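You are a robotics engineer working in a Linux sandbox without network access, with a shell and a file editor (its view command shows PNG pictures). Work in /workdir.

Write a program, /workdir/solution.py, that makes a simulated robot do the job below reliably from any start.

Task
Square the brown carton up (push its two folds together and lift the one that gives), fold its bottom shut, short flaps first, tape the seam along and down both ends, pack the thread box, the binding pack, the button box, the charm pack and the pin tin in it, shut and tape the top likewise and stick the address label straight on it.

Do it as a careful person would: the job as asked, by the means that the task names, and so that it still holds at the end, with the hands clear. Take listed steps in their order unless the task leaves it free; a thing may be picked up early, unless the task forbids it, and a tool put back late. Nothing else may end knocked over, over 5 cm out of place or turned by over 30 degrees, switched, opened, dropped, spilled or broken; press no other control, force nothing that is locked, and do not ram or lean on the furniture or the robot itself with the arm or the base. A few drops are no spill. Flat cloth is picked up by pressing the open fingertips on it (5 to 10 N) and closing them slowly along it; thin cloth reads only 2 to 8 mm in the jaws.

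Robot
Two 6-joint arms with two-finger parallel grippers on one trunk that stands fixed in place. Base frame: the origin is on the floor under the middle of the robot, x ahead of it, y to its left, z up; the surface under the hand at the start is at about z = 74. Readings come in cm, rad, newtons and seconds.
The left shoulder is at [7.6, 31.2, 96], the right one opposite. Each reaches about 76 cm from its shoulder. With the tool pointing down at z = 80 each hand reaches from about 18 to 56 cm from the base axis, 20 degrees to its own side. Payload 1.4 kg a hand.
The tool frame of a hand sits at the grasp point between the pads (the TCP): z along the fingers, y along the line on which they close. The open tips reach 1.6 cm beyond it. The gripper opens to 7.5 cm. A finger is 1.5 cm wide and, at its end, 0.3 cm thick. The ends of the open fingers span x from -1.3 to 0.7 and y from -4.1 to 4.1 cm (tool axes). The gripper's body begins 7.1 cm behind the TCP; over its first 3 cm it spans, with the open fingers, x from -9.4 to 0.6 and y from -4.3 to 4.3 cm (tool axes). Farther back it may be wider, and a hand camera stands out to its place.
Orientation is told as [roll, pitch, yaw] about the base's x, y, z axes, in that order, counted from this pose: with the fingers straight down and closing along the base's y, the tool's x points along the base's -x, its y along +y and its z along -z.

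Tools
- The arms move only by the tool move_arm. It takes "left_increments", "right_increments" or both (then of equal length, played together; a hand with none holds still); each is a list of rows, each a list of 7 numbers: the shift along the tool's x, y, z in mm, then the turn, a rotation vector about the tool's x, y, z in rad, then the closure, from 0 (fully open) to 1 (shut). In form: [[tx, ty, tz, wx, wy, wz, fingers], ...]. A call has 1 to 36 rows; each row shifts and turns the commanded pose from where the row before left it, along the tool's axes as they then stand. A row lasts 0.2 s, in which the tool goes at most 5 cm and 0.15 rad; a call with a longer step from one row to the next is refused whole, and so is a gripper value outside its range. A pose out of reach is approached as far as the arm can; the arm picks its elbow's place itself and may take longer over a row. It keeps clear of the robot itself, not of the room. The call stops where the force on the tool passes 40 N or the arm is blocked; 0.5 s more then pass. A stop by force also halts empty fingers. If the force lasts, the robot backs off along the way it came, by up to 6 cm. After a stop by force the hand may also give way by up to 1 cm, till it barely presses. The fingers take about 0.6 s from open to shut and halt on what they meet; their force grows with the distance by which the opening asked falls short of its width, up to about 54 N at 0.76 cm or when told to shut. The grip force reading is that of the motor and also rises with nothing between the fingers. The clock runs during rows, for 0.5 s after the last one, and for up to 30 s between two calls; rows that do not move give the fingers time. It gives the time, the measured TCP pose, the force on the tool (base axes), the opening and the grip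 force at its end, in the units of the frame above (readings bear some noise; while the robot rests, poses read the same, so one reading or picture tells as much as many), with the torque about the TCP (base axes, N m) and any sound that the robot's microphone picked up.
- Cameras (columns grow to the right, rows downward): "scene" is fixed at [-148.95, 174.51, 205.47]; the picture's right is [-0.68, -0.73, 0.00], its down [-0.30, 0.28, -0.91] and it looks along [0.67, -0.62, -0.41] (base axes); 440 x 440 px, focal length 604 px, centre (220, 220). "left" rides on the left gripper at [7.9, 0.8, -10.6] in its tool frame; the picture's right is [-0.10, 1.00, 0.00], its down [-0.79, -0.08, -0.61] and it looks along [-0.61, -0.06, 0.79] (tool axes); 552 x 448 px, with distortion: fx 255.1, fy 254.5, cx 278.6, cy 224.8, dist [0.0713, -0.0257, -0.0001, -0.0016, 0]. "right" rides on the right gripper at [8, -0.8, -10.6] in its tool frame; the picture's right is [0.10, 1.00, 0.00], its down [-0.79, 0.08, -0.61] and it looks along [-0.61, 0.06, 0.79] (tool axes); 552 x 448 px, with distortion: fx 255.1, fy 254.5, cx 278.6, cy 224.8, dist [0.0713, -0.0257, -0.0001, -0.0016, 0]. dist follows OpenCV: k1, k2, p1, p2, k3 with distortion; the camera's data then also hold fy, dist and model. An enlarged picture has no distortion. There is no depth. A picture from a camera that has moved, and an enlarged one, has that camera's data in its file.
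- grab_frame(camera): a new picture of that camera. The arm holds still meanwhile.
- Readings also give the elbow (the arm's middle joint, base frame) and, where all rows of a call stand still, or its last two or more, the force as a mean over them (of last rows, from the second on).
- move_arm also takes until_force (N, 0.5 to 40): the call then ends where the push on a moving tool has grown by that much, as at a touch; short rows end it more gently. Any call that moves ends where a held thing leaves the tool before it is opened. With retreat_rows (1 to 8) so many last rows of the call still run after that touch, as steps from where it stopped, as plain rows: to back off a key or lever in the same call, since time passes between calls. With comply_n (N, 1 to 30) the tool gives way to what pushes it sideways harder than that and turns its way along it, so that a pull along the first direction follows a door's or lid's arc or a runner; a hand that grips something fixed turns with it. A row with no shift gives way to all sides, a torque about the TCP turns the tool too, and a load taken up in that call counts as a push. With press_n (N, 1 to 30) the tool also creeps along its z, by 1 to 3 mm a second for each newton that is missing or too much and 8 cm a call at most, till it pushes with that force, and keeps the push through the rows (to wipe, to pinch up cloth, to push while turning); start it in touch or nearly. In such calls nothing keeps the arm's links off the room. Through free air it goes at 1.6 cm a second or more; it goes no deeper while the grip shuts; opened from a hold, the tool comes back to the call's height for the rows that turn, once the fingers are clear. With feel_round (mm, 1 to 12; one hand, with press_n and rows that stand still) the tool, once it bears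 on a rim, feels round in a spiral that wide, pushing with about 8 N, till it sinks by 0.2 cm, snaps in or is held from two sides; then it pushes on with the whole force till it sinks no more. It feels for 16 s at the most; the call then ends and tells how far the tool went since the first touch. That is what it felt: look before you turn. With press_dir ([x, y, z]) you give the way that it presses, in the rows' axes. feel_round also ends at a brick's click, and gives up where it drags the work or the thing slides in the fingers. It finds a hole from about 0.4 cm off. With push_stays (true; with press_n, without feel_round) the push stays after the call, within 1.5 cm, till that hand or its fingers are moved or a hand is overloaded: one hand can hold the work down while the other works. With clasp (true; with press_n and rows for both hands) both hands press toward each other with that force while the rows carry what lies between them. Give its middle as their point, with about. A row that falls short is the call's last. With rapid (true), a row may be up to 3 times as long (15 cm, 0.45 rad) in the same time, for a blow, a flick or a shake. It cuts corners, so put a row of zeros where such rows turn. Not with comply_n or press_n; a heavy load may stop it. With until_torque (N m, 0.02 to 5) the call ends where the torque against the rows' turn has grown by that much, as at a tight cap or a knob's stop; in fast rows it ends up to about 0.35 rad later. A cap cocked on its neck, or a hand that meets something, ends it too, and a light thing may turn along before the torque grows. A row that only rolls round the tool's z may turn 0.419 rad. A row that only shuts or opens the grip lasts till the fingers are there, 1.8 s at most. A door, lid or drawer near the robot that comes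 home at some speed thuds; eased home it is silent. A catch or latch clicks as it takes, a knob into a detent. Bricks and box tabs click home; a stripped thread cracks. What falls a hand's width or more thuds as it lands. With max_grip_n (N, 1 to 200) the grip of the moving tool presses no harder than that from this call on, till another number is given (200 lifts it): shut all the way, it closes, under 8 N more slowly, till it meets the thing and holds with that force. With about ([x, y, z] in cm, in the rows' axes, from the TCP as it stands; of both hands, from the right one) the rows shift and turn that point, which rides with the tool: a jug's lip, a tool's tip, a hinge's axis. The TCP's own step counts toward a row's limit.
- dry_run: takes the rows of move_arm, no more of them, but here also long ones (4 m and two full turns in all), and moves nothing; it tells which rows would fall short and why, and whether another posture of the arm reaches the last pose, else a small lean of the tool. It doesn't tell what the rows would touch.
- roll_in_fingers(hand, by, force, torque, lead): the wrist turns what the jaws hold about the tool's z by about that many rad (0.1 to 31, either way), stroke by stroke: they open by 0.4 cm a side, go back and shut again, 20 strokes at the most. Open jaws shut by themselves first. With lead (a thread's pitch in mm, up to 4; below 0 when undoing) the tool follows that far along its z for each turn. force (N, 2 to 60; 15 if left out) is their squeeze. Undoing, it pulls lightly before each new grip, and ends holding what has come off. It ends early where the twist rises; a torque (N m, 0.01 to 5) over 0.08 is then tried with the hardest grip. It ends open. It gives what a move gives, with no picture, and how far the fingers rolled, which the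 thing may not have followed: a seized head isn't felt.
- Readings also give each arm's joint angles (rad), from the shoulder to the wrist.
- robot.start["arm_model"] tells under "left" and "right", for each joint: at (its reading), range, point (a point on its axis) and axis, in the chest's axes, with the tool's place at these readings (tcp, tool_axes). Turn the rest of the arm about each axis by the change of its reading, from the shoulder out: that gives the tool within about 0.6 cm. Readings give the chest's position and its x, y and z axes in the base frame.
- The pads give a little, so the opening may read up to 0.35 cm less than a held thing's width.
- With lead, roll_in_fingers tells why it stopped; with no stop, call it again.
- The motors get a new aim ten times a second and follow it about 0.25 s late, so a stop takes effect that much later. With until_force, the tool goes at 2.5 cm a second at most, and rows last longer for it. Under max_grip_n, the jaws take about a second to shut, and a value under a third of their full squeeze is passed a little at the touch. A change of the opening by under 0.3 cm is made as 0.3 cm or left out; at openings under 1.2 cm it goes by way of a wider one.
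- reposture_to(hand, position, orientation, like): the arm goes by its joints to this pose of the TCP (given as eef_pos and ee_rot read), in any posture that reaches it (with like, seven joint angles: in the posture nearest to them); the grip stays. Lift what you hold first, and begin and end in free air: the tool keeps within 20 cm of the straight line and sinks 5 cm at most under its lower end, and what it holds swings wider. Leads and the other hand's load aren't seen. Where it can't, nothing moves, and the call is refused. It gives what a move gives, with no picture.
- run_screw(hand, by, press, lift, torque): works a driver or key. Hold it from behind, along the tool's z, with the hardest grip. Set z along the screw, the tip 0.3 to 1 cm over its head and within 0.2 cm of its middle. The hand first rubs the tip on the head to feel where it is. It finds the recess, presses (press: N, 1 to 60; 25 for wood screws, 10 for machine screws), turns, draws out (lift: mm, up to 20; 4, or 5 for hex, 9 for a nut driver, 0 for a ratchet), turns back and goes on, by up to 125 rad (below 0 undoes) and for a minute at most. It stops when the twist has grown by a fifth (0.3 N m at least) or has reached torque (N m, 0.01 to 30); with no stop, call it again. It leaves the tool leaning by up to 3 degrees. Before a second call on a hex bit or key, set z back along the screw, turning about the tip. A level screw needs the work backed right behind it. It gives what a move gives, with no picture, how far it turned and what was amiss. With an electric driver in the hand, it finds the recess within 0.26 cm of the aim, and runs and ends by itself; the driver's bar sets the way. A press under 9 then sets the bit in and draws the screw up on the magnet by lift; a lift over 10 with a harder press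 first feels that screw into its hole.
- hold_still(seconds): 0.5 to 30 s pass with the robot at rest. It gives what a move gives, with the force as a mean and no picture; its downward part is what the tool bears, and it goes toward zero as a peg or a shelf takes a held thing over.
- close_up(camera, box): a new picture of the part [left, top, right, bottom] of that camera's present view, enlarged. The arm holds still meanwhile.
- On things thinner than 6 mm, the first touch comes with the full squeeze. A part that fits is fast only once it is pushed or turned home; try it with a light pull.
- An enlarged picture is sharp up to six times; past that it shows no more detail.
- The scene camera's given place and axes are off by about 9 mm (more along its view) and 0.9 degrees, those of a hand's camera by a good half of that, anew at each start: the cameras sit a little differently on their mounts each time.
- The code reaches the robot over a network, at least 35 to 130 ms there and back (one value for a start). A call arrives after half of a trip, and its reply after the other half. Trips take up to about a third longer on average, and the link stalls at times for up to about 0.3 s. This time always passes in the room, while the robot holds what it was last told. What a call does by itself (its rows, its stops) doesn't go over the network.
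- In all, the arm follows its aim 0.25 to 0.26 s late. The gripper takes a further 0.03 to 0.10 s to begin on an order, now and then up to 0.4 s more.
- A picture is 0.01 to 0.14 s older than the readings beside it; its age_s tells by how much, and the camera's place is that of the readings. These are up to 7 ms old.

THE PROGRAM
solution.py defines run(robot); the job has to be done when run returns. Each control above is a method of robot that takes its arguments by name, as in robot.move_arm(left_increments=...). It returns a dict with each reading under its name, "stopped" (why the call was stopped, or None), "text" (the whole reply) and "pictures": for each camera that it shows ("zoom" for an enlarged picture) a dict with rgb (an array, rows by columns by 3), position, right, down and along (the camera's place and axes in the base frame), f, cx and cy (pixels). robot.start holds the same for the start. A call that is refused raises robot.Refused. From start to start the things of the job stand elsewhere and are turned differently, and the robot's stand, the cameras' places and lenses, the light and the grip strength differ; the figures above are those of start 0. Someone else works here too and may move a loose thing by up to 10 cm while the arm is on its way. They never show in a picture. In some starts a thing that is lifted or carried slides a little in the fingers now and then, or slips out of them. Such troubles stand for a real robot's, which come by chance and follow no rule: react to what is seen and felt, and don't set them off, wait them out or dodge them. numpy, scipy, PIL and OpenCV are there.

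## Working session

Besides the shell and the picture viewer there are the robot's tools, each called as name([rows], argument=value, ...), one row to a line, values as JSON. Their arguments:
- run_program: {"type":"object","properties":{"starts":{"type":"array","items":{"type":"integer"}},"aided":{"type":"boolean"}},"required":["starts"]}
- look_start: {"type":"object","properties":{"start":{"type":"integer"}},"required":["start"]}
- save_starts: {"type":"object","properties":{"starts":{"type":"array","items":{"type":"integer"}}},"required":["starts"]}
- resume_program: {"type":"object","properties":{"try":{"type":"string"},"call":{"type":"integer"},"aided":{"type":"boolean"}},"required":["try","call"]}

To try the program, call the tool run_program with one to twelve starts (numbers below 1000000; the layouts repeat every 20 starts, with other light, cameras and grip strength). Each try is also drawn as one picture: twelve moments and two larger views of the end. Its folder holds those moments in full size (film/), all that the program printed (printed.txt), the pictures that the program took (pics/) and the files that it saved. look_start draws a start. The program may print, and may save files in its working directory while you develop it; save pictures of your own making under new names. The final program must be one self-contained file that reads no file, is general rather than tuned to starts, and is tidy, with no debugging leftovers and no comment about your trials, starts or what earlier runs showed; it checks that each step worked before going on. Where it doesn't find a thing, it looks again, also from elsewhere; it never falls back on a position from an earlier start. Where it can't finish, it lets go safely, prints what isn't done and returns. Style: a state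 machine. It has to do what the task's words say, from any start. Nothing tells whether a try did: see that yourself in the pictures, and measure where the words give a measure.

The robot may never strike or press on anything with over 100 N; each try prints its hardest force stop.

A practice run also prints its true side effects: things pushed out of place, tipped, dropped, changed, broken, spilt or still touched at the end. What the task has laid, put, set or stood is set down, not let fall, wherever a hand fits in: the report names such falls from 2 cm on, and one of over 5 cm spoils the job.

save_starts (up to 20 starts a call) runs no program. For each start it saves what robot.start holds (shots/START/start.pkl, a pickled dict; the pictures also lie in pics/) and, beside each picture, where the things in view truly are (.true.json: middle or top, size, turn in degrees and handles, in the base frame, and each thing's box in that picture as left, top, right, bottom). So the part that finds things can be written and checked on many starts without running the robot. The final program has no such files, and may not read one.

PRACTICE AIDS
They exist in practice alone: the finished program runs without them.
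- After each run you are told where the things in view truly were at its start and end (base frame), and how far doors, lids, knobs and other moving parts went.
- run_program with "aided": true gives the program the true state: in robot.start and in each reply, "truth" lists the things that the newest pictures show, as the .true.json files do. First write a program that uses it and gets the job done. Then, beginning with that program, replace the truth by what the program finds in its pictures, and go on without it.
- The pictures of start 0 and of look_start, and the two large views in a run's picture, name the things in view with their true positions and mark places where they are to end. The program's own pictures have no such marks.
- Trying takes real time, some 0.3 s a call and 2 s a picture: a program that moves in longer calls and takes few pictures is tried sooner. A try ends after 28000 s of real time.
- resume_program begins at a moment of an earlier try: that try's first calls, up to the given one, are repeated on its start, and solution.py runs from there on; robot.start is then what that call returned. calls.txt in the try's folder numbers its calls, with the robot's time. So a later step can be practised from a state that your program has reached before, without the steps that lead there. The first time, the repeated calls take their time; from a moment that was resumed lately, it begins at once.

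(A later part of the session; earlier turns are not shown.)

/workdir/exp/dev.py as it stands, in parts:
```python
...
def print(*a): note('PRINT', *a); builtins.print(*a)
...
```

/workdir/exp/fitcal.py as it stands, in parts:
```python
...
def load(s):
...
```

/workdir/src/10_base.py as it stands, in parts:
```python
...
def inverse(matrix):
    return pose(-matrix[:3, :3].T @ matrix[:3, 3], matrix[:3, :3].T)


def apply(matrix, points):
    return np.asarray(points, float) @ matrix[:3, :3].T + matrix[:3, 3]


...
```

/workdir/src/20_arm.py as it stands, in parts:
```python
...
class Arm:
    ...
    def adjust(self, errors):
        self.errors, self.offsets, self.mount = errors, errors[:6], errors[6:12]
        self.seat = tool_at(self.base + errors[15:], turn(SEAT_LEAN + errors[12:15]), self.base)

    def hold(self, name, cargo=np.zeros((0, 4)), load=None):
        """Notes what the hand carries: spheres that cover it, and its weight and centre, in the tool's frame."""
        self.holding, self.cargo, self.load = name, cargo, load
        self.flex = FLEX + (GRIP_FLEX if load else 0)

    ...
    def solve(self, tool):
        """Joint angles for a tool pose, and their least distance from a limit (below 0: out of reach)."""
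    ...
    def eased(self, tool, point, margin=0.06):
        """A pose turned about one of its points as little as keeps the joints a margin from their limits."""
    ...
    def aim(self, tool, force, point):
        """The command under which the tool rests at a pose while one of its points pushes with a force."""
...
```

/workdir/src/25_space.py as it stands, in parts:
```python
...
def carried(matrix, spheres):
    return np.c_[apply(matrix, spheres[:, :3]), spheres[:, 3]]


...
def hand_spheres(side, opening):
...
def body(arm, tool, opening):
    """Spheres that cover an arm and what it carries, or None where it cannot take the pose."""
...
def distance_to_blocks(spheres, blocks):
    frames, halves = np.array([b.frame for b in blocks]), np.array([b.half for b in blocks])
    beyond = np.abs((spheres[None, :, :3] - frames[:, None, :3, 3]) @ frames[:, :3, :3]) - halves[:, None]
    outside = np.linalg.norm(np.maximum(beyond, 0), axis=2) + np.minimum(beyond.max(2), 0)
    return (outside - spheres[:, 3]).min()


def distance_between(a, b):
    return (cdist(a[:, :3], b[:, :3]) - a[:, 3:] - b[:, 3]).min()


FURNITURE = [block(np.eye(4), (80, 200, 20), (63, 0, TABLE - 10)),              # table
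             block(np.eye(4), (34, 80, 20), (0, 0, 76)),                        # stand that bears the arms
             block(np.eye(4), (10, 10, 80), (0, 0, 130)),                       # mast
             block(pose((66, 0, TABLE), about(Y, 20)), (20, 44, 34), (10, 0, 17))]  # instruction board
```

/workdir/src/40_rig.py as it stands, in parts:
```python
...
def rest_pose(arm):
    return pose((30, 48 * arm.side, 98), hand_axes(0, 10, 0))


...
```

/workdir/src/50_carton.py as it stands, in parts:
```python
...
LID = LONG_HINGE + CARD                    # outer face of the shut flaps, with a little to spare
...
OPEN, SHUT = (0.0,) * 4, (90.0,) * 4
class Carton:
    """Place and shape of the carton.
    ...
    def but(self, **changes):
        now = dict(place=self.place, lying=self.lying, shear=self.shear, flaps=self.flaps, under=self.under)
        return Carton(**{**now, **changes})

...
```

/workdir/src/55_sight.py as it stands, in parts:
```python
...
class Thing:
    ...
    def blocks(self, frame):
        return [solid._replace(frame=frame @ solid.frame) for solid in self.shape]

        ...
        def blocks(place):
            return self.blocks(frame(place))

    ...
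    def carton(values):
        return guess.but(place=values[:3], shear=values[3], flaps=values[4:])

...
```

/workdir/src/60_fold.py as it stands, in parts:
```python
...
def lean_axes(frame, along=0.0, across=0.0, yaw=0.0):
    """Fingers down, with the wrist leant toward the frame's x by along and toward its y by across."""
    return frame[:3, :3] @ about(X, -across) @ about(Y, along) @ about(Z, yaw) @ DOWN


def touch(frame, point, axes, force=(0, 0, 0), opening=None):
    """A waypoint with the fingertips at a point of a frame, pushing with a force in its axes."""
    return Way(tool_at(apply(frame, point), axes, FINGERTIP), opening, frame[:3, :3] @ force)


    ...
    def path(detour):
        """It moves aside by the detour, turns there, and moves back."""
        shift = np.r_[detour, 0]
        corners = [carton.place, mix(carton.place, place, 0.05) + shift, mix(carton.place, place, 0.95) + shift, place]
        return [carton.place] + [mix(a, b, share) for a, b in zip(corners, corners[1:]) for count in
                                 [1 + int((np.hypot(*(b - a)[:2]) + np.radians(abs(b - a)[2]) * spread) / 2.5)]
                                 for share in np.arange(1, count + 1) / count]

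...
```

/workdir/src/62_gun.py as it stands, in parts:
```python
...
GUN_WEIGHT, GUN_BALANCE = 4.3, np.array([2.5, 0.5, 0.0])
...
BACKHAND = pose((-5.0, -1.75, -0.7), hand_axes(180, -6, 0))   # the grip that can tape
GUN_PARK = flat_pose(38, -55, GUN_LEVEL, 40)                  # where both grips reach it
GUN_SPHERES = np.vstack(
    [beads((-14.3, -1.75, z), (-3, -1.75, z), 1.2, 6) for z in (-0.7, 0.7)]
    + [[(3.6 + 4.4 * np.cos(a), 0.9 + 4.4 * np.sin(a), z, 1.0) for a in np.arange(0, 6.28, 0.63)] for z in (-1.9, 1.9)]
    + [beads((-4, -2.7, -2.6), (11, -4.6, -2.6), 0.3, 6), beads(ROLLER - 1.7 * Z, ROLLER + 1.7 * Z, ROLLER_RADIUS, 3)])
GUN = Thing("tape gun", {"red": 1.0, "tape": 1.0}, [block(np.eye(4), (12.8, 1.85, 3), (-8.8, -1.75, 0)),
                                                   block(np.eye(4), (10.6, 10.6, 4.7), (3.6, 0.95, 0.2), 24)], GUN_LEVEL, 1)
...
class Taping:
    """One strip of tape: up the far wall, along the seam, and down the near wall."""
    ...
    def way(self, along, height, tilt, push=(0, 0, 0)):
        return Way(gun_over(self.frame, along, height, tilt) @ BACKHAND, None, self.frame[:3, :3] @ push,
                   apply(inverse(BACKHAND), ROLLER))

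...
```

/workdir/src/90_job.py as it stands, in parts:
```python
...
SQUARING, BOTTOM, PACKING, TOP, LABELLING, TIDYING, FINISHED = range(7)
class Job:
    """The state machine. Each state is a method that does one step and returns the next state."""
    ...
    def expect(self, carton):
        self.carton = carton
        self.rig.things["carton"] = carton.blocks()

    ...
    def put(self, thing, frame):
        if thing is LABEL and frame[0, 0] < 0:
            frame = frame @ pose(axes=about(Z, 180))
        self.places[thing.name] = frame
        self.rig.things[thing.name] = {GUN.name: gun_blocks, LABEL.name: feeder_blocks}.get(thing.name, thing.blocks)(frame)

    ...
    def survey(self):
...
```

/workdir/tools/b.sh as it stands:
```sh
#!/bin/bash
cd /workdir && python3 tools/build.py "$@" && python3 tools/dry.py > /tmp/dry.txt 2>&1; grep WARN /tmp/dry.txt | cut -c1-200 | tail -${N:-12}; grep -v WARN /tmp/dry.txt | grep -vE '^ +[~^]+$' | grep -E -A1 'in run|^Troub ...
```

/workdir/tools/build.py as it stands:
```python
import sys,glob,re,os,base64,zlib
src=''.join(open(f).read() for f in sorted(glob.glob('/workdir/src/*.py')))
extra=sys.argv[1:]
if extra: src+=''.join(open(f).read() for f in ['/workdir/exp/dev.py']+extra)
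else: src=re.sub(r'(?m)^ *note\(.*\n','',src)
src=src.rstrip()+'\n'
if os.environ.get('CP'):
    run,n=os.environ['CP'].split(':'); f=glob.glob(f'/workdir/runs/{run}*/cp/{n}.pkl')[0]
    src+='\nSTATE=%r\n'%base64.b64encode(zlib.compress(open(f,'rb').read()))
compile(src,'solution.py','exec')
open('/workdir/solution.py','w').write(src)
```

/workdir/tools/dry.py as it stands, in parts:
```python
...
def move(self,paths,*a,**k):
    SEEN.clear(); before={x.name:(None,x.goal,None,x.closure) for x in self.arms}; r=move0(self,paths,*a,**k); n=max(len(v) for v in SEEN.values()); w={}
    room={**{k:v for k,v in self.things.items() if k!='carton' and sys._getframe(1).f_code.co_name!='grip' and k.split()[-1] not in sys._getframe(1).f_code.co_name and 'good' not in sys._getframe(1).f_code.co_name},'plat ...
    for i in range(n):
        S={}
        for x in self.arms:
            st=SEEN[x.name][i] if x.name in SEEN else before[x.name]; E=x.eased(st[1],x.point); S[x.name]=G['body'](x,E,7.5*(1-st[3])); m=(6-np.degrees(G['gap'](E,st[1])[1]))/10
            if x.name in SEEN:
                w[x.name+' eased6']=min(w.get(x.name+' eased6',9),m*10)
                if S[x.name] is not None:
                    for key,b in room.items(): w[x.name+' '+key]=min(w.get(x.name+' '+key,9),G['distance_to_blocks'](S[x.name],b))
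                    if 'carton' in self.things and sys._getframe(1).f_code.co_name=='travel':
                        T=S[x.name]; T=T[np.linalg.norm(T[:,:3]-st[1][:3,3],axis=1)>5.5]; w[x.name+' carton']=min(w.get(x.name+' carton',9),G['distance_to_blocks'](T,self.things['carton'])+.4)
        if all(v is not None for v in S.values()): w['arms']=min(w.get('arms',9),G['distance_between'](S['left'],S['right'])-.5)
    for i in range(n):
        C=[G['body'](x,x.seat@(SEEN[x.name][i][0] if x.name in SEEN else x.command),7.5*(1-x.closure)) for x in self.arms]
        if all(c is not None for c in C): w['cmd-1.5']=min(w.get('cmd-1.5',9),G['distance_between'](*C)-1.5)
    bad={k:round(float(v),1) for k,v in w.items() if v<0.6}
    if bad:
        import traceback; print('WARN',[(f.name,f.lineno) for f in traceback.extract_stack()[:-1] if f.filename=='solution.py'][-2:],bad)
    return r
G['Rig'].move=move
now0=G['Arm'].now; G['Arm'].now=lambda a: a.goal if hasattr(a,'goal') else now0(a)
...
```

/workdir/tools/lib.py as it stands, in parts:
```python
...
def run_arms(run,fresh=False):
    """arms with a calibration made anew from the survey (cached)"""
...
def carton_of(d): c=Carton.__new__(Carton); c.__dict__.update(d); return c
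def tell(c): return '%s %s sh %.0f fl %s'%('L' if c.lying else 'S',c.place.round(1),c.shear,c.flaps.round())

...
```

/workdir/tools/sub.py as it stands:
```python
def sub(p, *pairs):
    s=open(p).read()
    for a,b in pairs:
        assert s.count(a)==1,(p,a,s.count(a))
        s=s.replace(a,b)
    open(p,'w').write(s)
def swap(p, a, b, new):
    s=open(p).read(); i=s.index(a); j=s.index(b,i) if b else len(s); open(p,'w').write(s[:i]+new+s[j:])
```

```bash
cd /workdir && grep -h "meet the other arm" runs/*/log.txt | cut -c1-160 | head; grep -l "meet the other arm" runs/*/log.txt; ls runs/062_start2/cp; cat > /tmp/t11.py <<'EOF'
exec(open('/workdir/tools/lib.py').read())
def parts(arm):
    n=len(hand_spheres(arm.side,0)); return ['body']*3+['strut']*3+['cam']+['palm']*17+['finger']*(n-24)+['gun']*len(arm.cargo)+['knuckle']*2+['wrist']*2+['fore']*7+['elbow']*2+['upper']*4
for run in sys.argv[1:]:
    A=run_arms(run); L,R=A
    for f in sorted(glob.glob(run+'/cp/*.pkl'),key=lambda f:int(os.path.basename(f)[:-4])):
        st=pickle.load(open(f,'rb')); c=carton_of(st['job']['carton'])
        if not 40<c.flaps[2]<60: continue
        class G: pass
        T=Taping(None,c); R.hold('gun',np.zeros((0,4)),(GUN_WEIGHT,apply(inverse(BACKHAND),GUN_BALANCE))); L.hold(None)
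        lw=touch(c.frame,(-2.5,-2.2,LID+.4),lean_axes(c.frame,22,-46,179),-13*Z); lc=L.aim(lw.tool,lw.push,lw.point); print(run,tell(c))
        for step in ((10.6,T.TOP,45),(T.END+.5,T.TOP-.2,43),(T.END+.5,LID-.8,41),(T.END,LID-4.2,40),(T.END,LID-6.5,40),(T.END,LID-6.5,52),(T.END+4,LID-6,58)):
            w=T.way(*step); rc=R.aim(w.tool,w.push,w.point); out=[]
            for a,b in ((body(L,L.eased(lw.tool,lw.point),0),body(R,R.eased(w.tool,w.point),2.2)),(body(L,L.seat@lc,0),body(R,R.seat@rc,2.2))):
                b=carried(L.seat@inverse(R.seat),b) if out else b
                D=cdist(a[:,:3],b[:,:3])-a[:,3:]-b[:,3]; i,j=np.unravel_index(D.argmin(),D.shape); out.append('%.1f %s-%s'%(D.min(),parts(L)[i],parts(R)[j]))
            print('  ',np.round(step,1),out)
EOF
python3 /tmp/t11.py runs/062_start2 runs/062_start9
```

```text
   ! 296 left hand out of reach, approached as far as the arm can: row 12 (row 12: the arm would meet the other arm; short by 1.0 cm and 0.017 rad)
194    ! right hand out of reach, approached as far as the arm can: row 1 (row 1: the arm would meet the other arm; short by 0.4 cm and 0.0 rad)
runs/052_start16/log.txt
runs/062_start2/log.txt
108.pkl
114.pkl
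149.pkl
155.pkl
21.pkl
35.pkl
40.pkl
52.pkl
58.pkl
70.pkl
76.pkl
87.pkl
92.pkl
runs/062_start2 S [ 43.3  -9.4 143. ] sh 1 fl [90. 94. 50. 50.]
   [10.6  6.6 45. ] ['5.4 elbow-finger', '5.3 fore-finger']
   [13.6  6.4 43. ] ['4.2 elbow-finger', '3.6 elbow-finger']
   [13.6  4.6 41. ] ['4.5 elbow-finger', '2.7 elbow-finger']
   [13.   1.2 40. ] ['5.8 elbow-finger', '3.0 elbow-finger']
   [13.  -1.1 40. ] ['7.1 elbow-finger', '3.7 elbow-finger']
   [13.  -1.1 52. ] ['7.2 elbow-finger', '4.0 elbow-finger']
   [17.  -0.6 58. ] ['5.7 elbow-finger', '2.8 elbow-finger']
runs/062_start2 S [ 43.6  -9.3 142.8] sh 3 fl [87. 93. 50. 52.]
   [10.6  6.6 45. ] ['5.2 elbow-finger', '5.2 fore-finger']
   [13.6  6.4 43. ] ['4.0 elbow-finger', '3.7 elbow-finger']
   [13.6  4.6 41. ] ['4.2 elbow-finger', '2.7 elbow-finger']
   [13.   1.2 40. ] ['5.4 elbow-finger', '2.7 elbow-finger']
   [13.  -1.1 40. ] ['6.6 elbow-finger', '3.3 elbow-finger']
   [13.  -1.1 52. ] ['6.7 elbow-finger', '3.7 elbow-finger']
   [17.  -0.6 58. ] ['5.3 elbow-finger', '2.6 elbow-finger']
runs/062_start9 S [ 43.3  -8.9 144.9] sh 1 fl [90. 94. 50. 50.]
   [10.6  6.6 45. ] ['6.2 elbow-finger', '6.3 fore-finger']
   [13.6  6.4 43. ] ['5.1 elbow-finger', '4.7 elbow-finger']
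   [13.6  4.6 41. ] ['5.5 elbow-finger', '3.8 elbow-finger']
   [13.   1.2 40. ] ['7.1 elbow-finger', '3.9 elbow-finger']
   [13.  -1.1 40. ] ['8.6 elbow-finger', '4.6 elbow-finger']
   [13.  -1.1 52. ] ['8.6 elbow-finger', '4.9 elbow-finger']
   [17.  -0.6 58. ] ['7.0 elbow-finger', '3.9 elbow-finger']
runs/062_start9 S [ 43.7  -8.6 146. ] sh 3 fl [86. 94. 50. 52.]
   [10.6  6.6 45. ] ['6.5 elbow-finger', '6.6 fore-finger']
   [13.6  6.4 43. ] ['5.4 elbow-finger', '5.0 elbow-finger']
   [13.6  4.6 41. ] ['5.8 elbow-finger', '4.1 elbow-finger']
   [13.   1.2 40. ] ['7.5 elbow-finger', '4.2 elbow-finger']
   [13.  -1.1 40. ] ['8.9 elbow-finger', '5.0 elbow-finger']
   [13.  -1.1 52. ] ['9.0 elbow-finger', '5.2 elbow-finger']
   [17.  -0.6 58. ] ['7.4 elbow-finger', '4.2 elbow-finger']
runs/062_start9 S [ 44.2  -8.3 145.3] sh -2 fl [82. 87. 50. 50.]
   [10.6  6.6 45. ] ['8.2 elbow-finger', '4.7 elbow-finger']
   [13.6  6.4 43. ] ['7.2 elbow-finger', '3.6 elbow-finger']
   [13.6  4.6 41. ] ['8.6 elbow-finger', '4.3 elbow-finger']
   [13.   1.2 40. ] ['11.4 elbow-finger', '6.4 elbow-finger']
   [13.  -1.1 40. ] ['12.3 elbow-finger', '8.2 elbow-finger']
   [13.  -1.1 52. ] ['11.0 elbow-finger', '7.3 elbow-finger']
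   [17.  -0.6 58. ] ['10.5 elbow-finger', '5.6 elbow-finger']
runs/062_start9 S [ 44.3  -8.1 147.8] sh 1 fl [92. 91. 51. 53.]
   [10.6  6.6 45. ] ['9.6 elbow-finger', '5.8 elbow-finger']
   [13.6  6.4 43. ] ['8.7 elbow-finger', '4.9 elbow-finger']
   [13.6  4.6 41. ] ['10.0 elbow-finger', '5.6 elbow-finger']
   [13.   1.2 40. ] ['12.7 elbow-finger', '7.8 elbow-finger']
   [13.  -1.1 40. ] ['13.3 cam-finger', '9.6 elbow-finger']
   [13.  -1.1 52. ] ['11.1 cam-finger', '8.6 elbow-finger']
   [17.  -0.6 58. ] ['11.7 elbow-finger', '6.9 elbow-finger']
```

```bash
cd /workdir && cat > /tmp/t12.py <<'EOF'
exec(open('/workdir/tools/lib.py').read())
from scipy.optimize import minimize
L,R=run_arms('runs/062_start2'); [a.adjust(np.zeros(18)) for a in (L,R)]
R.hold('gun',carried(inverse(BACKHAND),GUN_SPHERES),(GUN_WEIGHT,apply(inverse(BACKHAND),GUN_BALANCE))); L.hold(None); ng=len(R.cargo)
def prep(c):
    T=Taping(None,c); B=[]
    for step,push in (((10.6,T.TOP,45),0*X),((T.END+.5,T.TOP-.2,43),0*X),((T.END+.5,LID-.8,41),0*X),((T.END,LID-4.2,40),-6*X-1.5*Z),((T.END,LID-6.5,40),-6*X-1.5*Z),((T.END,LID-6.5,57),-6*X),((T.END+4,LID-6,58),0*X)):
        w=T.way(*step,push); t=body(R,R.eased(w.tool,w.point),2.2); cargo=R.cargo; R.cargo=cargo[:0]; B.append((t,body(R,R.seat@R.aim(w.tool,w.push,w.point),2.2))); R.cargo=cargo
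    return c,np.vstack([b[0] for b in B]),np.vstack([b[1] for b in B if b[1] is not None])
def ev(p,C):
    out=[]
    for c,true,cmd in C:
        lw=touch(c.frame,(p[0],p[1],LID+.4),lean_axes(c.frame,*p[2:]),-13*Z); m=L.solve(lw.tool)[1]
        if m<.03: out.append((-5+m,-5,-5,m)); continue
        a=body(L,lw.tool,0); b=body(L,L.seat@L.aim(lw.tool,lw.push,lw.point),0)
        if b is None: out.append((-3,-3,-3,m)); continue
        far=a[np.linalg.norm(a[:,:3]-lw.tool[:3,3],axis=1)>4.5]
        out.append((distance_between(b[-15:],cmd),distance_between(a,true),distance_to_blocks(far,c.blocks()+FURNITURE),m))
    return np.min(out,0)
for name,places in (('bottom',[(43.3,-9.5,143),(43.3,-8,143),(44.6,-9.5,148),(44.6,-8,148)]),):
  C=[prep(Carton(p,False,flaps=SHUT,under=u)) for p in places for u in (OPEN,SHUT)]
  p0=np.array([-2.5,-2.2,22,-46,179.]); print(ev(p0,C))
  for i,d in ((0,-2),(0,2),(1,-2),(1,-4),(2,-10),(2,10),(3,-6),(3,8),(4,-20),(4,20)):
      p=p0.copy(); p[i]+=d; print(p,ev(p,C))
for pl in [(43.3,-9.5,143),(43.3,-9.5,146),(43.3,-9.5,149),(44.3,-9.5,143),(43.3,-8.5,143)]: print(pl,ev(p0,[prep(Carton(pl,False,flaps=SHUT))]))
EOF
python3 /tmp/t12.py
```

```text
[2.92 3.25 3.05 0.05]
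[ -4.5  -2.2  22.  -46.  179. ] [-5.54 -5.   -5.   -0.54]
[ -0.5  -2.2  22.  -46.  179. ] [2.95 3.41 3.05 0.36]
[ -2.5  -4.2  22.  -46.  179. ] [-5.11 -5.   -5.   -0.11]
[ -2.5  -6.2  22.  -46.  179. ] [-5.3 -5.  -5.  -0.3]
[ -2.5  -2.2  12.  -46.  179. ] [-6.56 -5.   -5.   -1.56]
[ -2.5  -2.2  32.  -46.  179. ] [3.66 2.44 2.28 0.68]
[ -2.5  -2.2  22.  -52.  179. ] [3.48 3.83 2.42 0.13]
[ -2.5  -2.2  22.  -38.  179. ] [-5.09 -5.   -5.   -0.09]
[ -2.5  -2.2  22.  -46.  159. ] [2.36 2.94 3.16 0.08]
[ -2.5  -2.2  22.  -46.  199. ] [3.36 2.11 2.67 0.12]
(43.3, -9.5, 143) [3.8  3.77 3.05 0.05]
(43.3, -9.5, 146) [4.88 4.39 3.05 0.26]
(43.3, -9.5, 149) [6.32 4.39 3.05 0.4 ]
(44.3, -9.5, 143) [-5.23 -5.   -5.   -0.23]
(43.3, -8.5, 143) [3.19 3.44 3.05 0.13]
```

```bash
cd /workdir && python3 - <<'EOF'
exec(open('tools/sub.py').read())
sub('tools/dry.py',("        if all(c is not None for c in C): w['cmd-1.5']=min(w.get('cmd-1.5',9),G['distance_between'](*C)-1.5)",
"""        if all(c is not None for c in C):
            n0=len(self.right.cargo); R=np.delete(C[1],np.s_[len(C[1])-17-n0:len(C[1])-17],0)
            w['links-4']=min(w.get('links-4',9),G['distance_between'](C[0][-13:],R)-4,G['distance_between'](C[0],R[-13:])-4)
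    if sys._getframe(1).f_code.co_name!='travel':
        for k,v in w.items():
            if v<G.setdefault('WORST',{}).get(k,(9,))[0]: G['WORST'][k]=(round(float(v),1),next(f.function for f in __import__('inspect').stack()[1:] if f.function not in('insist','grip','roll','lift_off')))"""))
EOF
cat > exp/s30.py <<'EOF'
def run(robot):
    job=Job(robot); job.visits[SQUARING,5,'survey']=1; job.survey(); job.put(GUN,GUN_PARK)
    for under in (OPEN,SHUT):
      for pl in eval(os.environ['PL']):
        globals()['WORST']={}; job.expect(Carton(pl,False,under=under)); out=''
        try:
            for st in eval(os.environ.get('ST','("fold_short","fold_long","tape")')):
                if st=='tape': job.expect(job.carton.but(flaps=(88,88,50,50)))
                getattr(job,st)()
        except Trouble as t:
            out='TROUBLE %s %s'%(st,t); job.rig.right.hold(None); job.put(GUN,GUN_PARK)
            for a in job.rig.arms: a.goal=rest_pose(a); a.command=inverse(a.seat)@a.goal; a.push=np.zeros(3); robot.cmd[a.name]=a.command
        builtins.print('RES',under[0],pl,{k:v for k,v in WORST.items() if v[0]<(4 if 'eased' in k else 1.2)},out)
EOF
PL='[(44,-9,h) for h in (143,147,151,155)]+[(42.8,-9,149),(45.2,-9,149),(44,-7.6,149),(44,-10.4,149)]' tools/b.sh exp/truth.py exp/s30.py >/dev/null; grep RES /tmp/dry.txt | sed "s/'//g" | cut -c1-260
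```

```text
RES 0.0 (44, -9, 143) {left eased6: (2.9, steady), right eased6: (3.2, fold_short_flaps), links-4: (-0.2, cut)} 
RES 0.0 (44, -9, 147) {right eased6: (-16.8, fold_short_flaps)} 
RES 0.0 (44, -9, 151) {right eased6: (-22.4, fold_short_flaps), links-4: (0.2, fold_short_flaps)} 
RES 0.0 (44, -9, 155) {left eased6: (2.9, fold_short_flaps), right eased6: (-22.4, fold_short_flaps), links-4: (-0.7, fold_short_flaps)} 
RES 0.0 (42.8, -9, 149) {right eased6: (3.0, fold_short_flaps), links-4: (1.0, fold_short_flaps), right plate: (0.6, near_half)} 
RES 0.0 (45.2, -9, 149) {right eased6: (-16.8, fold_short_flaps), links-4: (0.5, fold_short_flaps)} 
RES 0.0 (44, -7.6, 149) {right eased6: (-16.8, fold_short_flaps), links-4: (1.1, fold_short_flaps)} 
RES 0.0 (44, -10.4, 149) {right eased6: (-22.4, fold_short_flaps), links-4: (0.3, fold_short_flaps)} 
RES 90.0 (44, -9, 143) {links-4: (-1.1, near_half)} 
RES 90.0 (44, -9, 147) {links-4: (0.9, near_half)} 
RES 90.0 (44, -9, 151) {} 
RES 90.0 (44, -9, 155) {left eased6: (2.8, fold_short_flaps), right board: (0.9, far_half)} 
RES 90.0 (42.8, -9, 149) {right plate: (0.6, near_half)} 
RES 90.0 (45.2, -9, 149) {right board: (0.8, far_half)} 
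RES 90.0 (44, -7.6, 149) {} 
RES 90.0 (44, -10.4, 149) {} 
```

```bash
cd /workdir && wc -l src/*.py && cat src/10_base.py src/20_arm.py src/25_space.py
```

```text
  112 src/10_base.py
  161 src/20_arm.py
   68 src/25_space.py
  287 src/30_view.py
  195 src/40_rig.py
   55 src/50_carton.py
  236 src/55_sight.py
  277 src/60_fold.py
  147 src/62_gun.py
   98 src/64_pack.py
   70 src/66_label.py
  233 src/90_job.py
 1939 total
"""Squares up a flat carton, tapes its bottom, packs it, tapes its top and labels it.

Lengths are in cm, forces in N, angles in degrees where a name says so and else in rad.
Poses are 4 x 4 matrices in the base frame.
"""
from collections import Counter, namedtuple
from dataclasses import dataclass
from functools import cached_property, lru_cache
from itertools import product

import cv2
import numpy as np
from scipy import ndimage
from scipy.optimize import least_squares
from scipy.spatial.distance import cdist
from scipy.spatial.transform import Rotation

TABLE = 74.0                       # height of the mat
SQUARE = 2.54                      # side of a square of the mat's grid
X, Y, Z = np.eye(3)
DOWN = np.diag([-1.0, 1.0, -1.0])  # tool axes with the fingers straight down
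JAW = 7.5                          # widest opening
TIP = 1.6                          # how far the fingertips reach beyond the TCP
FINGERTIP = np.array([-0.3, 0.0, TIP])


class Trouble(Exception):
    """A step did not come out as it should."""


# ---------------------------------------------------------------- geometry

def unit(v):
    v = np.asarray(v, float)
    return v / np.linalg.norm(v, axis=-1, keepdims=True)


def turn(vector):
    """Rotation matrix of a rotation vector."""
    return cv2.Rodrigues(np.asarray(vector, float))[0]


def turn_vector(matrix):
    return Rotation.from_matrix(matrix).as_rotvec()


def about(axis, degrees):
    return turn(np.asarray(axis, float) * np.radians(degrees))


def pose(position=(0, 0, 0), axes=np.eye(3)):
    matrix = np.eye(4)
    matrix[:3, :3] = axes
    matrix[:3, 3] = position
    return matrix


def inverse(matrix):
    return pose(-matrix[:3, :3].T @ matrix[:3, 3], matrix[:3, :3].T)


def apply(matrix, points):
    return np.asarray(points, float) @ matrix[:3, :3].T + matrix[:3, 3]


def shifted(matrix, offset):
    return pose(matrix[:3, 3] + offset, matrix[:3, :3])


def mix(a, b, share):
    return np.asarray(a, float) * (1 - share) + np.asarray(b, float) * share


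def between(a, b, share, point=(0, 0, 0)):
    """The pose that lies a share of the way from a to b, if one of its points goes straight."""
    rotation = a[:3, :3] @ turn(share * turn_vector(a[:3, :3].T @ b[:3, :3]))
    return tool_at(mix(apply(a, point), apply(b, point), share), rotation, point)


def gap(a, b):
    """Distance and angle between two poses."""
    return (np.linalg.norm(a[:3, 3] - b[:3, 3]),
            np.linalg.norm(turn_vector(a[:3, :3].T @ b[:3, :3])))


def flat_pose(x, y, z, yaw):
    return pose((x, y, z), about(Z, yaw))


def heading(matrix):
    """Direction of a pose's x axis in degrees."""
    return np.degrees(np.arctan2(matrix[1, 0], matrix[0, 0]))


def wrap(value, period=360.0):
    return (value + period / 2) % period - period / 2


def hand_axes(yaw=0.0, pitch=0.0, roll=0.0):
    """Fingers down, leant to the left by roll and forward by pitch, then turned by yaw."""
    return about(Z, yaw) @ about(Y, -pitch) @ about(X, roll) @ DOWN


def tool_at(point, axes, tool_point=(0, 0, 0)):
    """The tool pose that brings a point of the tool to a point of the room."""
    return pose(np.asarray(point, float) - axes @ np.asarray(tool_point, float), axes)


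def nearest_rotation(matrix):
    u, _, vt = np.linalg.svd(matrix)
    return u @ vt


# ---------------------------------------------------------------- one arm

JOINTS = [0, 1, 3, 4, 5, 6]                                 # the readings that are real joints
STIFFNESS = np.array([80.0, 80.0, 80.0, 10.0, 10.0, 10.0])  # of the motors, N m / rad
FLEX = np.radians([0.0, 0.05, 0.1, 0.35, 0.5, 0.0])         # bending that no reading shows, per N m
GRIP_FLEX = np.radians([0.0, 0.0, 0.0, 0.0, 0.0, 1.5])      # and that of the fingers under a load
LINK_MASS = np.array([0.3, 1.3, 0.9, 0.4, 0.4, 0.65])
UPPER_ARM, FOREARM, FOREARM_KINK, WRIST = 26.4, 25.22, 0.2402, 7.39
LEAST_BEND = 0.25                                           # keeps the elbow short of straight
WRIST_TO_TCP = np.array([4.4, 0.0, 16.66])
SEAT_LEAN = np.radians([0.0, -1.0, 0.0])                    # of an arm's seat on the stand


class Arm:
    """Kinematics of one arm, with the errors of its joint readings, its camera's mount and its seat.

    read and command are in the robot's own coordinates; all other poses are true ones.
    """

    def __init__(self, name, start):
        model = start["arm_model"][name]
        chest = np.array(start["chest position"], float)
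        self.name = name
        self.side = 1 if name == "left" else -1
        self.home_angles = np.array(model["at"])[JOINTS]
        self.limits = np.array(model["range"])[JOINTS]
        self.limits[2, 0] = FOREARM_KINK + LEAST_BEND
        self.points = np.array(model["point"])[JOINTS] + chest
        self.axes = unit(np.array(model["axis"])[JOINTS])
        self.home = pose(np.array(model["tcp"]) + chest, nearest_rotation(np.array(model["tool_axes"]).T))
        self.base = np.array([*self.points[0, :2], self.points[1, 2]])
        self.adjust(np.zeros(18))
        self.mat_colour = None
        self.hold(None)
        self.push, self.point = np.zeros(3), FINGERTIP
        self.take(start)
        self.command = self.read
        self.goal = self.now()
        self.closure = float(np.clip(1 - self.opening / JAW, 0, 1))

    def adjust(self, errors):
        self.errors, self.offsets, self.mount = errors, errors[:6], errors[6:12]
        self.seat = tool_at(self.base + errors[15:], turn(SEAT_LEAN + errors[12:15]), self.base)

    def hold(self, name, cargo=np.zeros((0, 4)), load=None):
        """Notes what the hand carries: spheres that cover it, and its weight and centre, in the tool's frame."""
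        self.holding, self.cargo, self.load = name, cargo, load
        self.flex = FLEX + (GRIP_FLEX if load else 0)

    def take(self, reply):
        name = self.name
        self.angles = np.array(reply[name + "_joint angles"])[JOINTS]
        axes = Rotation.from_euler("xyz", reply[name + "_ee_rot"]).as_matrix() @ DOWN
        self.read = pose(reply[name + "_eef_pos"], axes)
        self.opening = reply[name + "_opening"]
        self.force = np.array(reply.get(name + "_mean force", reply[name + "_wrist_force"]))

    def chain(self, angles):
        """Tool pose, and a point and the direction of each joint's axis."""
        moved = self.seat
        points, axes = [], []
        for point, axis, change in zip(self.points, self.axes, angles - self.home_angles):
            points.append(apply(moved, point))
            axes.append(moved[:3, :3] @ axis)
            rotation = turn(axis * change)
            moved = moved @ pose(point - rotation @ point, rotation)
        return moved @ self.home, np.array(points), np.array(axes)

    def solve(self, tool):
        """Joint angles for a tool pose, and their least distance from a limit (below 0: out of reach)."""
        tool = inverse(self.seat) @ tool
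        wrist = apply(tool, -WRIST_TO_TCP) - self.base
        azimuth = np.arctan2(wrist[1], wrist[0])
        axes = turn(-azimuth * Z) @ tool[:3, :3]
        lean = np.arcsin(np.clip(axes[1, 2], -1, 1))
        dip = wrap(np.arctan2(axes[0, 2], axes[2, 2]) - 2.4, 2 * np.pi) + 2.4
        out = np.hypot(wrist[0], wrist[1]) - 2.0 - WRIST * np.sin(dip)
        up = wrist[2] - WRIST * np.cos(dip)
        cosine = (out ** 2 + up ** 2 - UPPER_ARM ** 2 - FOREARM ** 2) / (2 * UPPER_ARM * FOREARM)
        bend = np.arccos(np.clip(cosine, -1, np.cos(LEAST_BEND)))
        shoulder = np.arctan2(out, up) - np.arctan2(FOREARM * np.sin(bend), UPPER_ARM + FOREARM * np.cos(bend))
        elbow = bend + FOREARM_KINK
        rest = (turn((dip - np.pi) * Y) @ turn(lean * X) @ DOWN).T @ axes
        angles = np.array([-self.side * azimuth, shoulder, elbow, dip - shoulder - elbow,
                           np.pi / 2 + self.side * lean, -self.side * np.arctan2(rest[1, 0], rest[0, 0])])
        angles[2] -= max(cosine - np.cos(LEAST_BEND), 0) / np.sin(LEAST_BEND)
        read = angles - self.offsets
        return angles, min(np.min(read - self.limits[:, 0]), np.min(self.limits[:, 1] - read))

    def within(self, angles, margin):
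        """The nearest true joint angles whose readings keep a margin from their limits."""
        return np.clip(angles - self.offsets, *(self.limits + (margin, -margin)).T) + self.offsets

    @staticmethod
    def torques(points, axes, at, force):
        return np.einsum("ij,ij->i", axes, np.cross(at - points, force)) / 100

    def load_torques(self, tool, points, axes):
        if self.load is None:
            return np.zeros(6)
        weight, centre = self.load
        return self.torques(points, axes, apply(tool, centre), -weight * Z)

    def sag(self, tool, points, axes):
        """How far each joint bends under the arm's own weight and its load."""
        centres = [points[0], points[1:3].mean(0), points[2:4].mean(0), points[4], points[5],
                   apply(tool, (-4, 0, -8))]
        total = self.load_torques(tool, points, axes)
        for link, (mass, centre) in enumerate(zip(LINK_MASS, centres)):
            total[:link + 1] += self.torques(points, axes, centre, -9.81 * mass * Z)[:link + 1]
        return self.flex * total

    def changed(self, tool, angles, change):
        """The tool pose after a small change of the joint angles."""
        return self.chain(angles + change)[0] @ inverse(self.chain(angles)[0]) @ tool

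    def now(self):
        """Where the tool truly is."""
        tool, points, axes = self.chain(self.angles)
        pushing = self.torques(points, axes, apply(tool, self.point), self.push)
        bent = self.sag(tool, points, axes) - self.flex * pushing / 2
        return self.changed(self.seat @ self.read, self.angles, self.offsets + bent)

    def effort(self, shift):
        """The further push that would shift the working point so."""
        tool, points, axes = self.chain(self.angles)
        levers = np.cross(axes, apply(tool, self.point) - points)
        give = levers.T @ (levers * (1 / STIFFNESS + self.flex)[:, None]) / 100
        return np.linalg.solve(give, shift)

    def miss(self):
        return apply(self.goal, self.point) - apply(self.now(), self.point)

    def eased(self, tool, point, margin=0.06):
        """A pose turned about one of its points as little as keeps the joints a margin from their limits."""
        at = apply(tool, point)
        for _ in range(8):
            angles = self.solve(tool)[0]
            excess = self.within(angles, margin) - angles
            bound = np.abs(excess) > 2e-3
            if not bound.any():
                break
            tried = [self.solve(tool_at(at, turn(0.005 * axis) @ tool[:3, :3], point))[0] for axis in (X, Y, Z)]
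            step = np.linalg.lstsq((tried - angles).T[bound] / 0.005, excess[bound], rcond=0.02)[0]
            tool = tool_at(at, turn(step / max(1, np.linalg.norm(step) / 0.1)) @ tool[:3, :3], point)
        return tool

    def aim(self, tool, force, point):
        """The command under which the tool rests at a pose while one of its points pushes with a force."""
        tool = self.eased(tool, point)
        angles, room = self.solve(tool)
        if room < 0:
            raise Trouble("the %s hand cannot reach %s" % (self.name, tool[:3, 3].round(1)))
        reached, points, axes = self.chain(angles)
        pushing = self.torques(points, axes, apply(reached, point), force)
        change = (pushing - self.load_torques(reached, points, axes)) / STIFFNESS
        change += self.flex * pushing - self.sag(reached, points, axes)
        change = self.within(angles + change, 0.015) - self.offsets - angles
        return inverse(self.seat) @ self.changed(tool, angles, change)



# ---------------------------------------------------------------- room to move

def beads(start, end, radius, count):
    """A row of spheres (x, y, z, radius)."""
    return np.c_[np.linspace(start, end, count), np.full(count, radius)]


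def carried(matrix, spheres):
    return np.c_[apply(matrix, spheres[:, :3]), spheres[:, 3]]


Block = namedtuple("Block", "frame half sides")


def block(frame, size, centre=(0, 0, 0), sides=4):
    """A box or, with many sides, a drum."""
    return Block(frame @ pose(centre), np.asarray(size, float) / 2, sides)


@lru_cache(maxsize=None)
def hand_spheres(side, opening):
    rows = [beads((-4.4, 0, -12), (-4.4, 0, -17), 3.1, 3), beads((-1, 0, -13), (6, 0.6 * side, -11), 0.6, 3),
            [(8.9, 0.8 * side, -11.6, 2.1)]]
    rows += [beads((-7.8, y, -8.0), (-1.0, y, -8.0), 1.6, 3) for y in (-2.7, 0, 2.7)]
    rows += [beads((x, y, -6.8), (x, y, -8.6), 0.4, 2) for x in (-9, 0.2) for y in (-3.9, 3.9)]
    for up, front, thickness in ((0.3, -1.2, 0.3), (1.6, -2, 0.55), (3.4, -3.5, 1), (5.2, -5.4, 1.6), (7, -9.4, 2.5)):
        for sign in (-1, 1):
            y = sign * (opening / 2 + thickness - 0.3)
            rows.append(beads((0.3, y, TIP - up), (front + 0.3, y, TIP - up), 0.3, 2 + int(-front / 2.5)))
    return np.vstack(rows)


def body(arm, tool, opening):
    """Spheres that cover an arm and what it carries, or None where it cannot take the pose."""
    angles, room = arm.solve(tool)
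    if room < 0.02:
        return None
    outward, across, up = (arm.seat[:3, :3] @ turn(-arm.side * angles[0] * Z)).T
    upper, fore, ahead = (outward * np.sin(dip) + up * np.cos(dip) for dip in np.cumsum(angles[1:4]))
    back = np.cross(ahead, across)
    base = apply(arm.seat, arm.base)
    elbow = base + 2 * outward + UPPER_ARM * upper
    knuckle = apply(tool, -WRIST_TO_TCP)
    wrist = knuckle - WRIST * ahead
    hand = np.vstack([hand_spheres(arm.side, round(opening, 1)), arm.cargo])
    return np.vstack([carried(tool, hand), beads(knuckle + 4 * back, knuckle + 6.5 * back, 3.2, 2),
                      beads(wrist, wrist + 4 * back + 3 * ahead, 3.4, 2), beads(wrist - 23 * fore, wrist, 3.8, 7),
                      beads(elbow - 1.5 * across, elbow + 1.5 * across, 4.4, 2),
                      beads(elbow, (elbow + base) / 2, 4.0, 4)])


def distance_to_blocks(spheres, blocks):
    frames, halves = np.array([b.frame for b in blocks]), np.array([b.half for b in blocks])
    beyond = np.abs((spheres[None, :, :3] - frames[:, None, :3, 3]) @ frames[:, :3, :3]) - halves[:, None]
    outside = np.linalg.norm(np.maximum(beyond, 0), axis=2) + np.minimum(beyond.max(2), 0)
    return (outside - spheres[:, 3]).min()


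def distance_between(a, b):
    return (cdist(a[:, :3], b[:, :3]) - a[:, 3:] - b[:, 3]).min()


FURNITURE = [block(np.eye(4), (80, 200, 20), (63, 0, TABLE - 10)),              # table
             block(np.eye(4), (34, 80, 20), (0, 0, 76)),                        # stand that bears the arms
             block(np.eye(4), (10, 10, 80), (0, 0, 130)),                       # mast
             block(pose((66, 0, TABLE), about(Y, 20)), (20, 44, 34), (10, 0, 17))]  # instruction board
```

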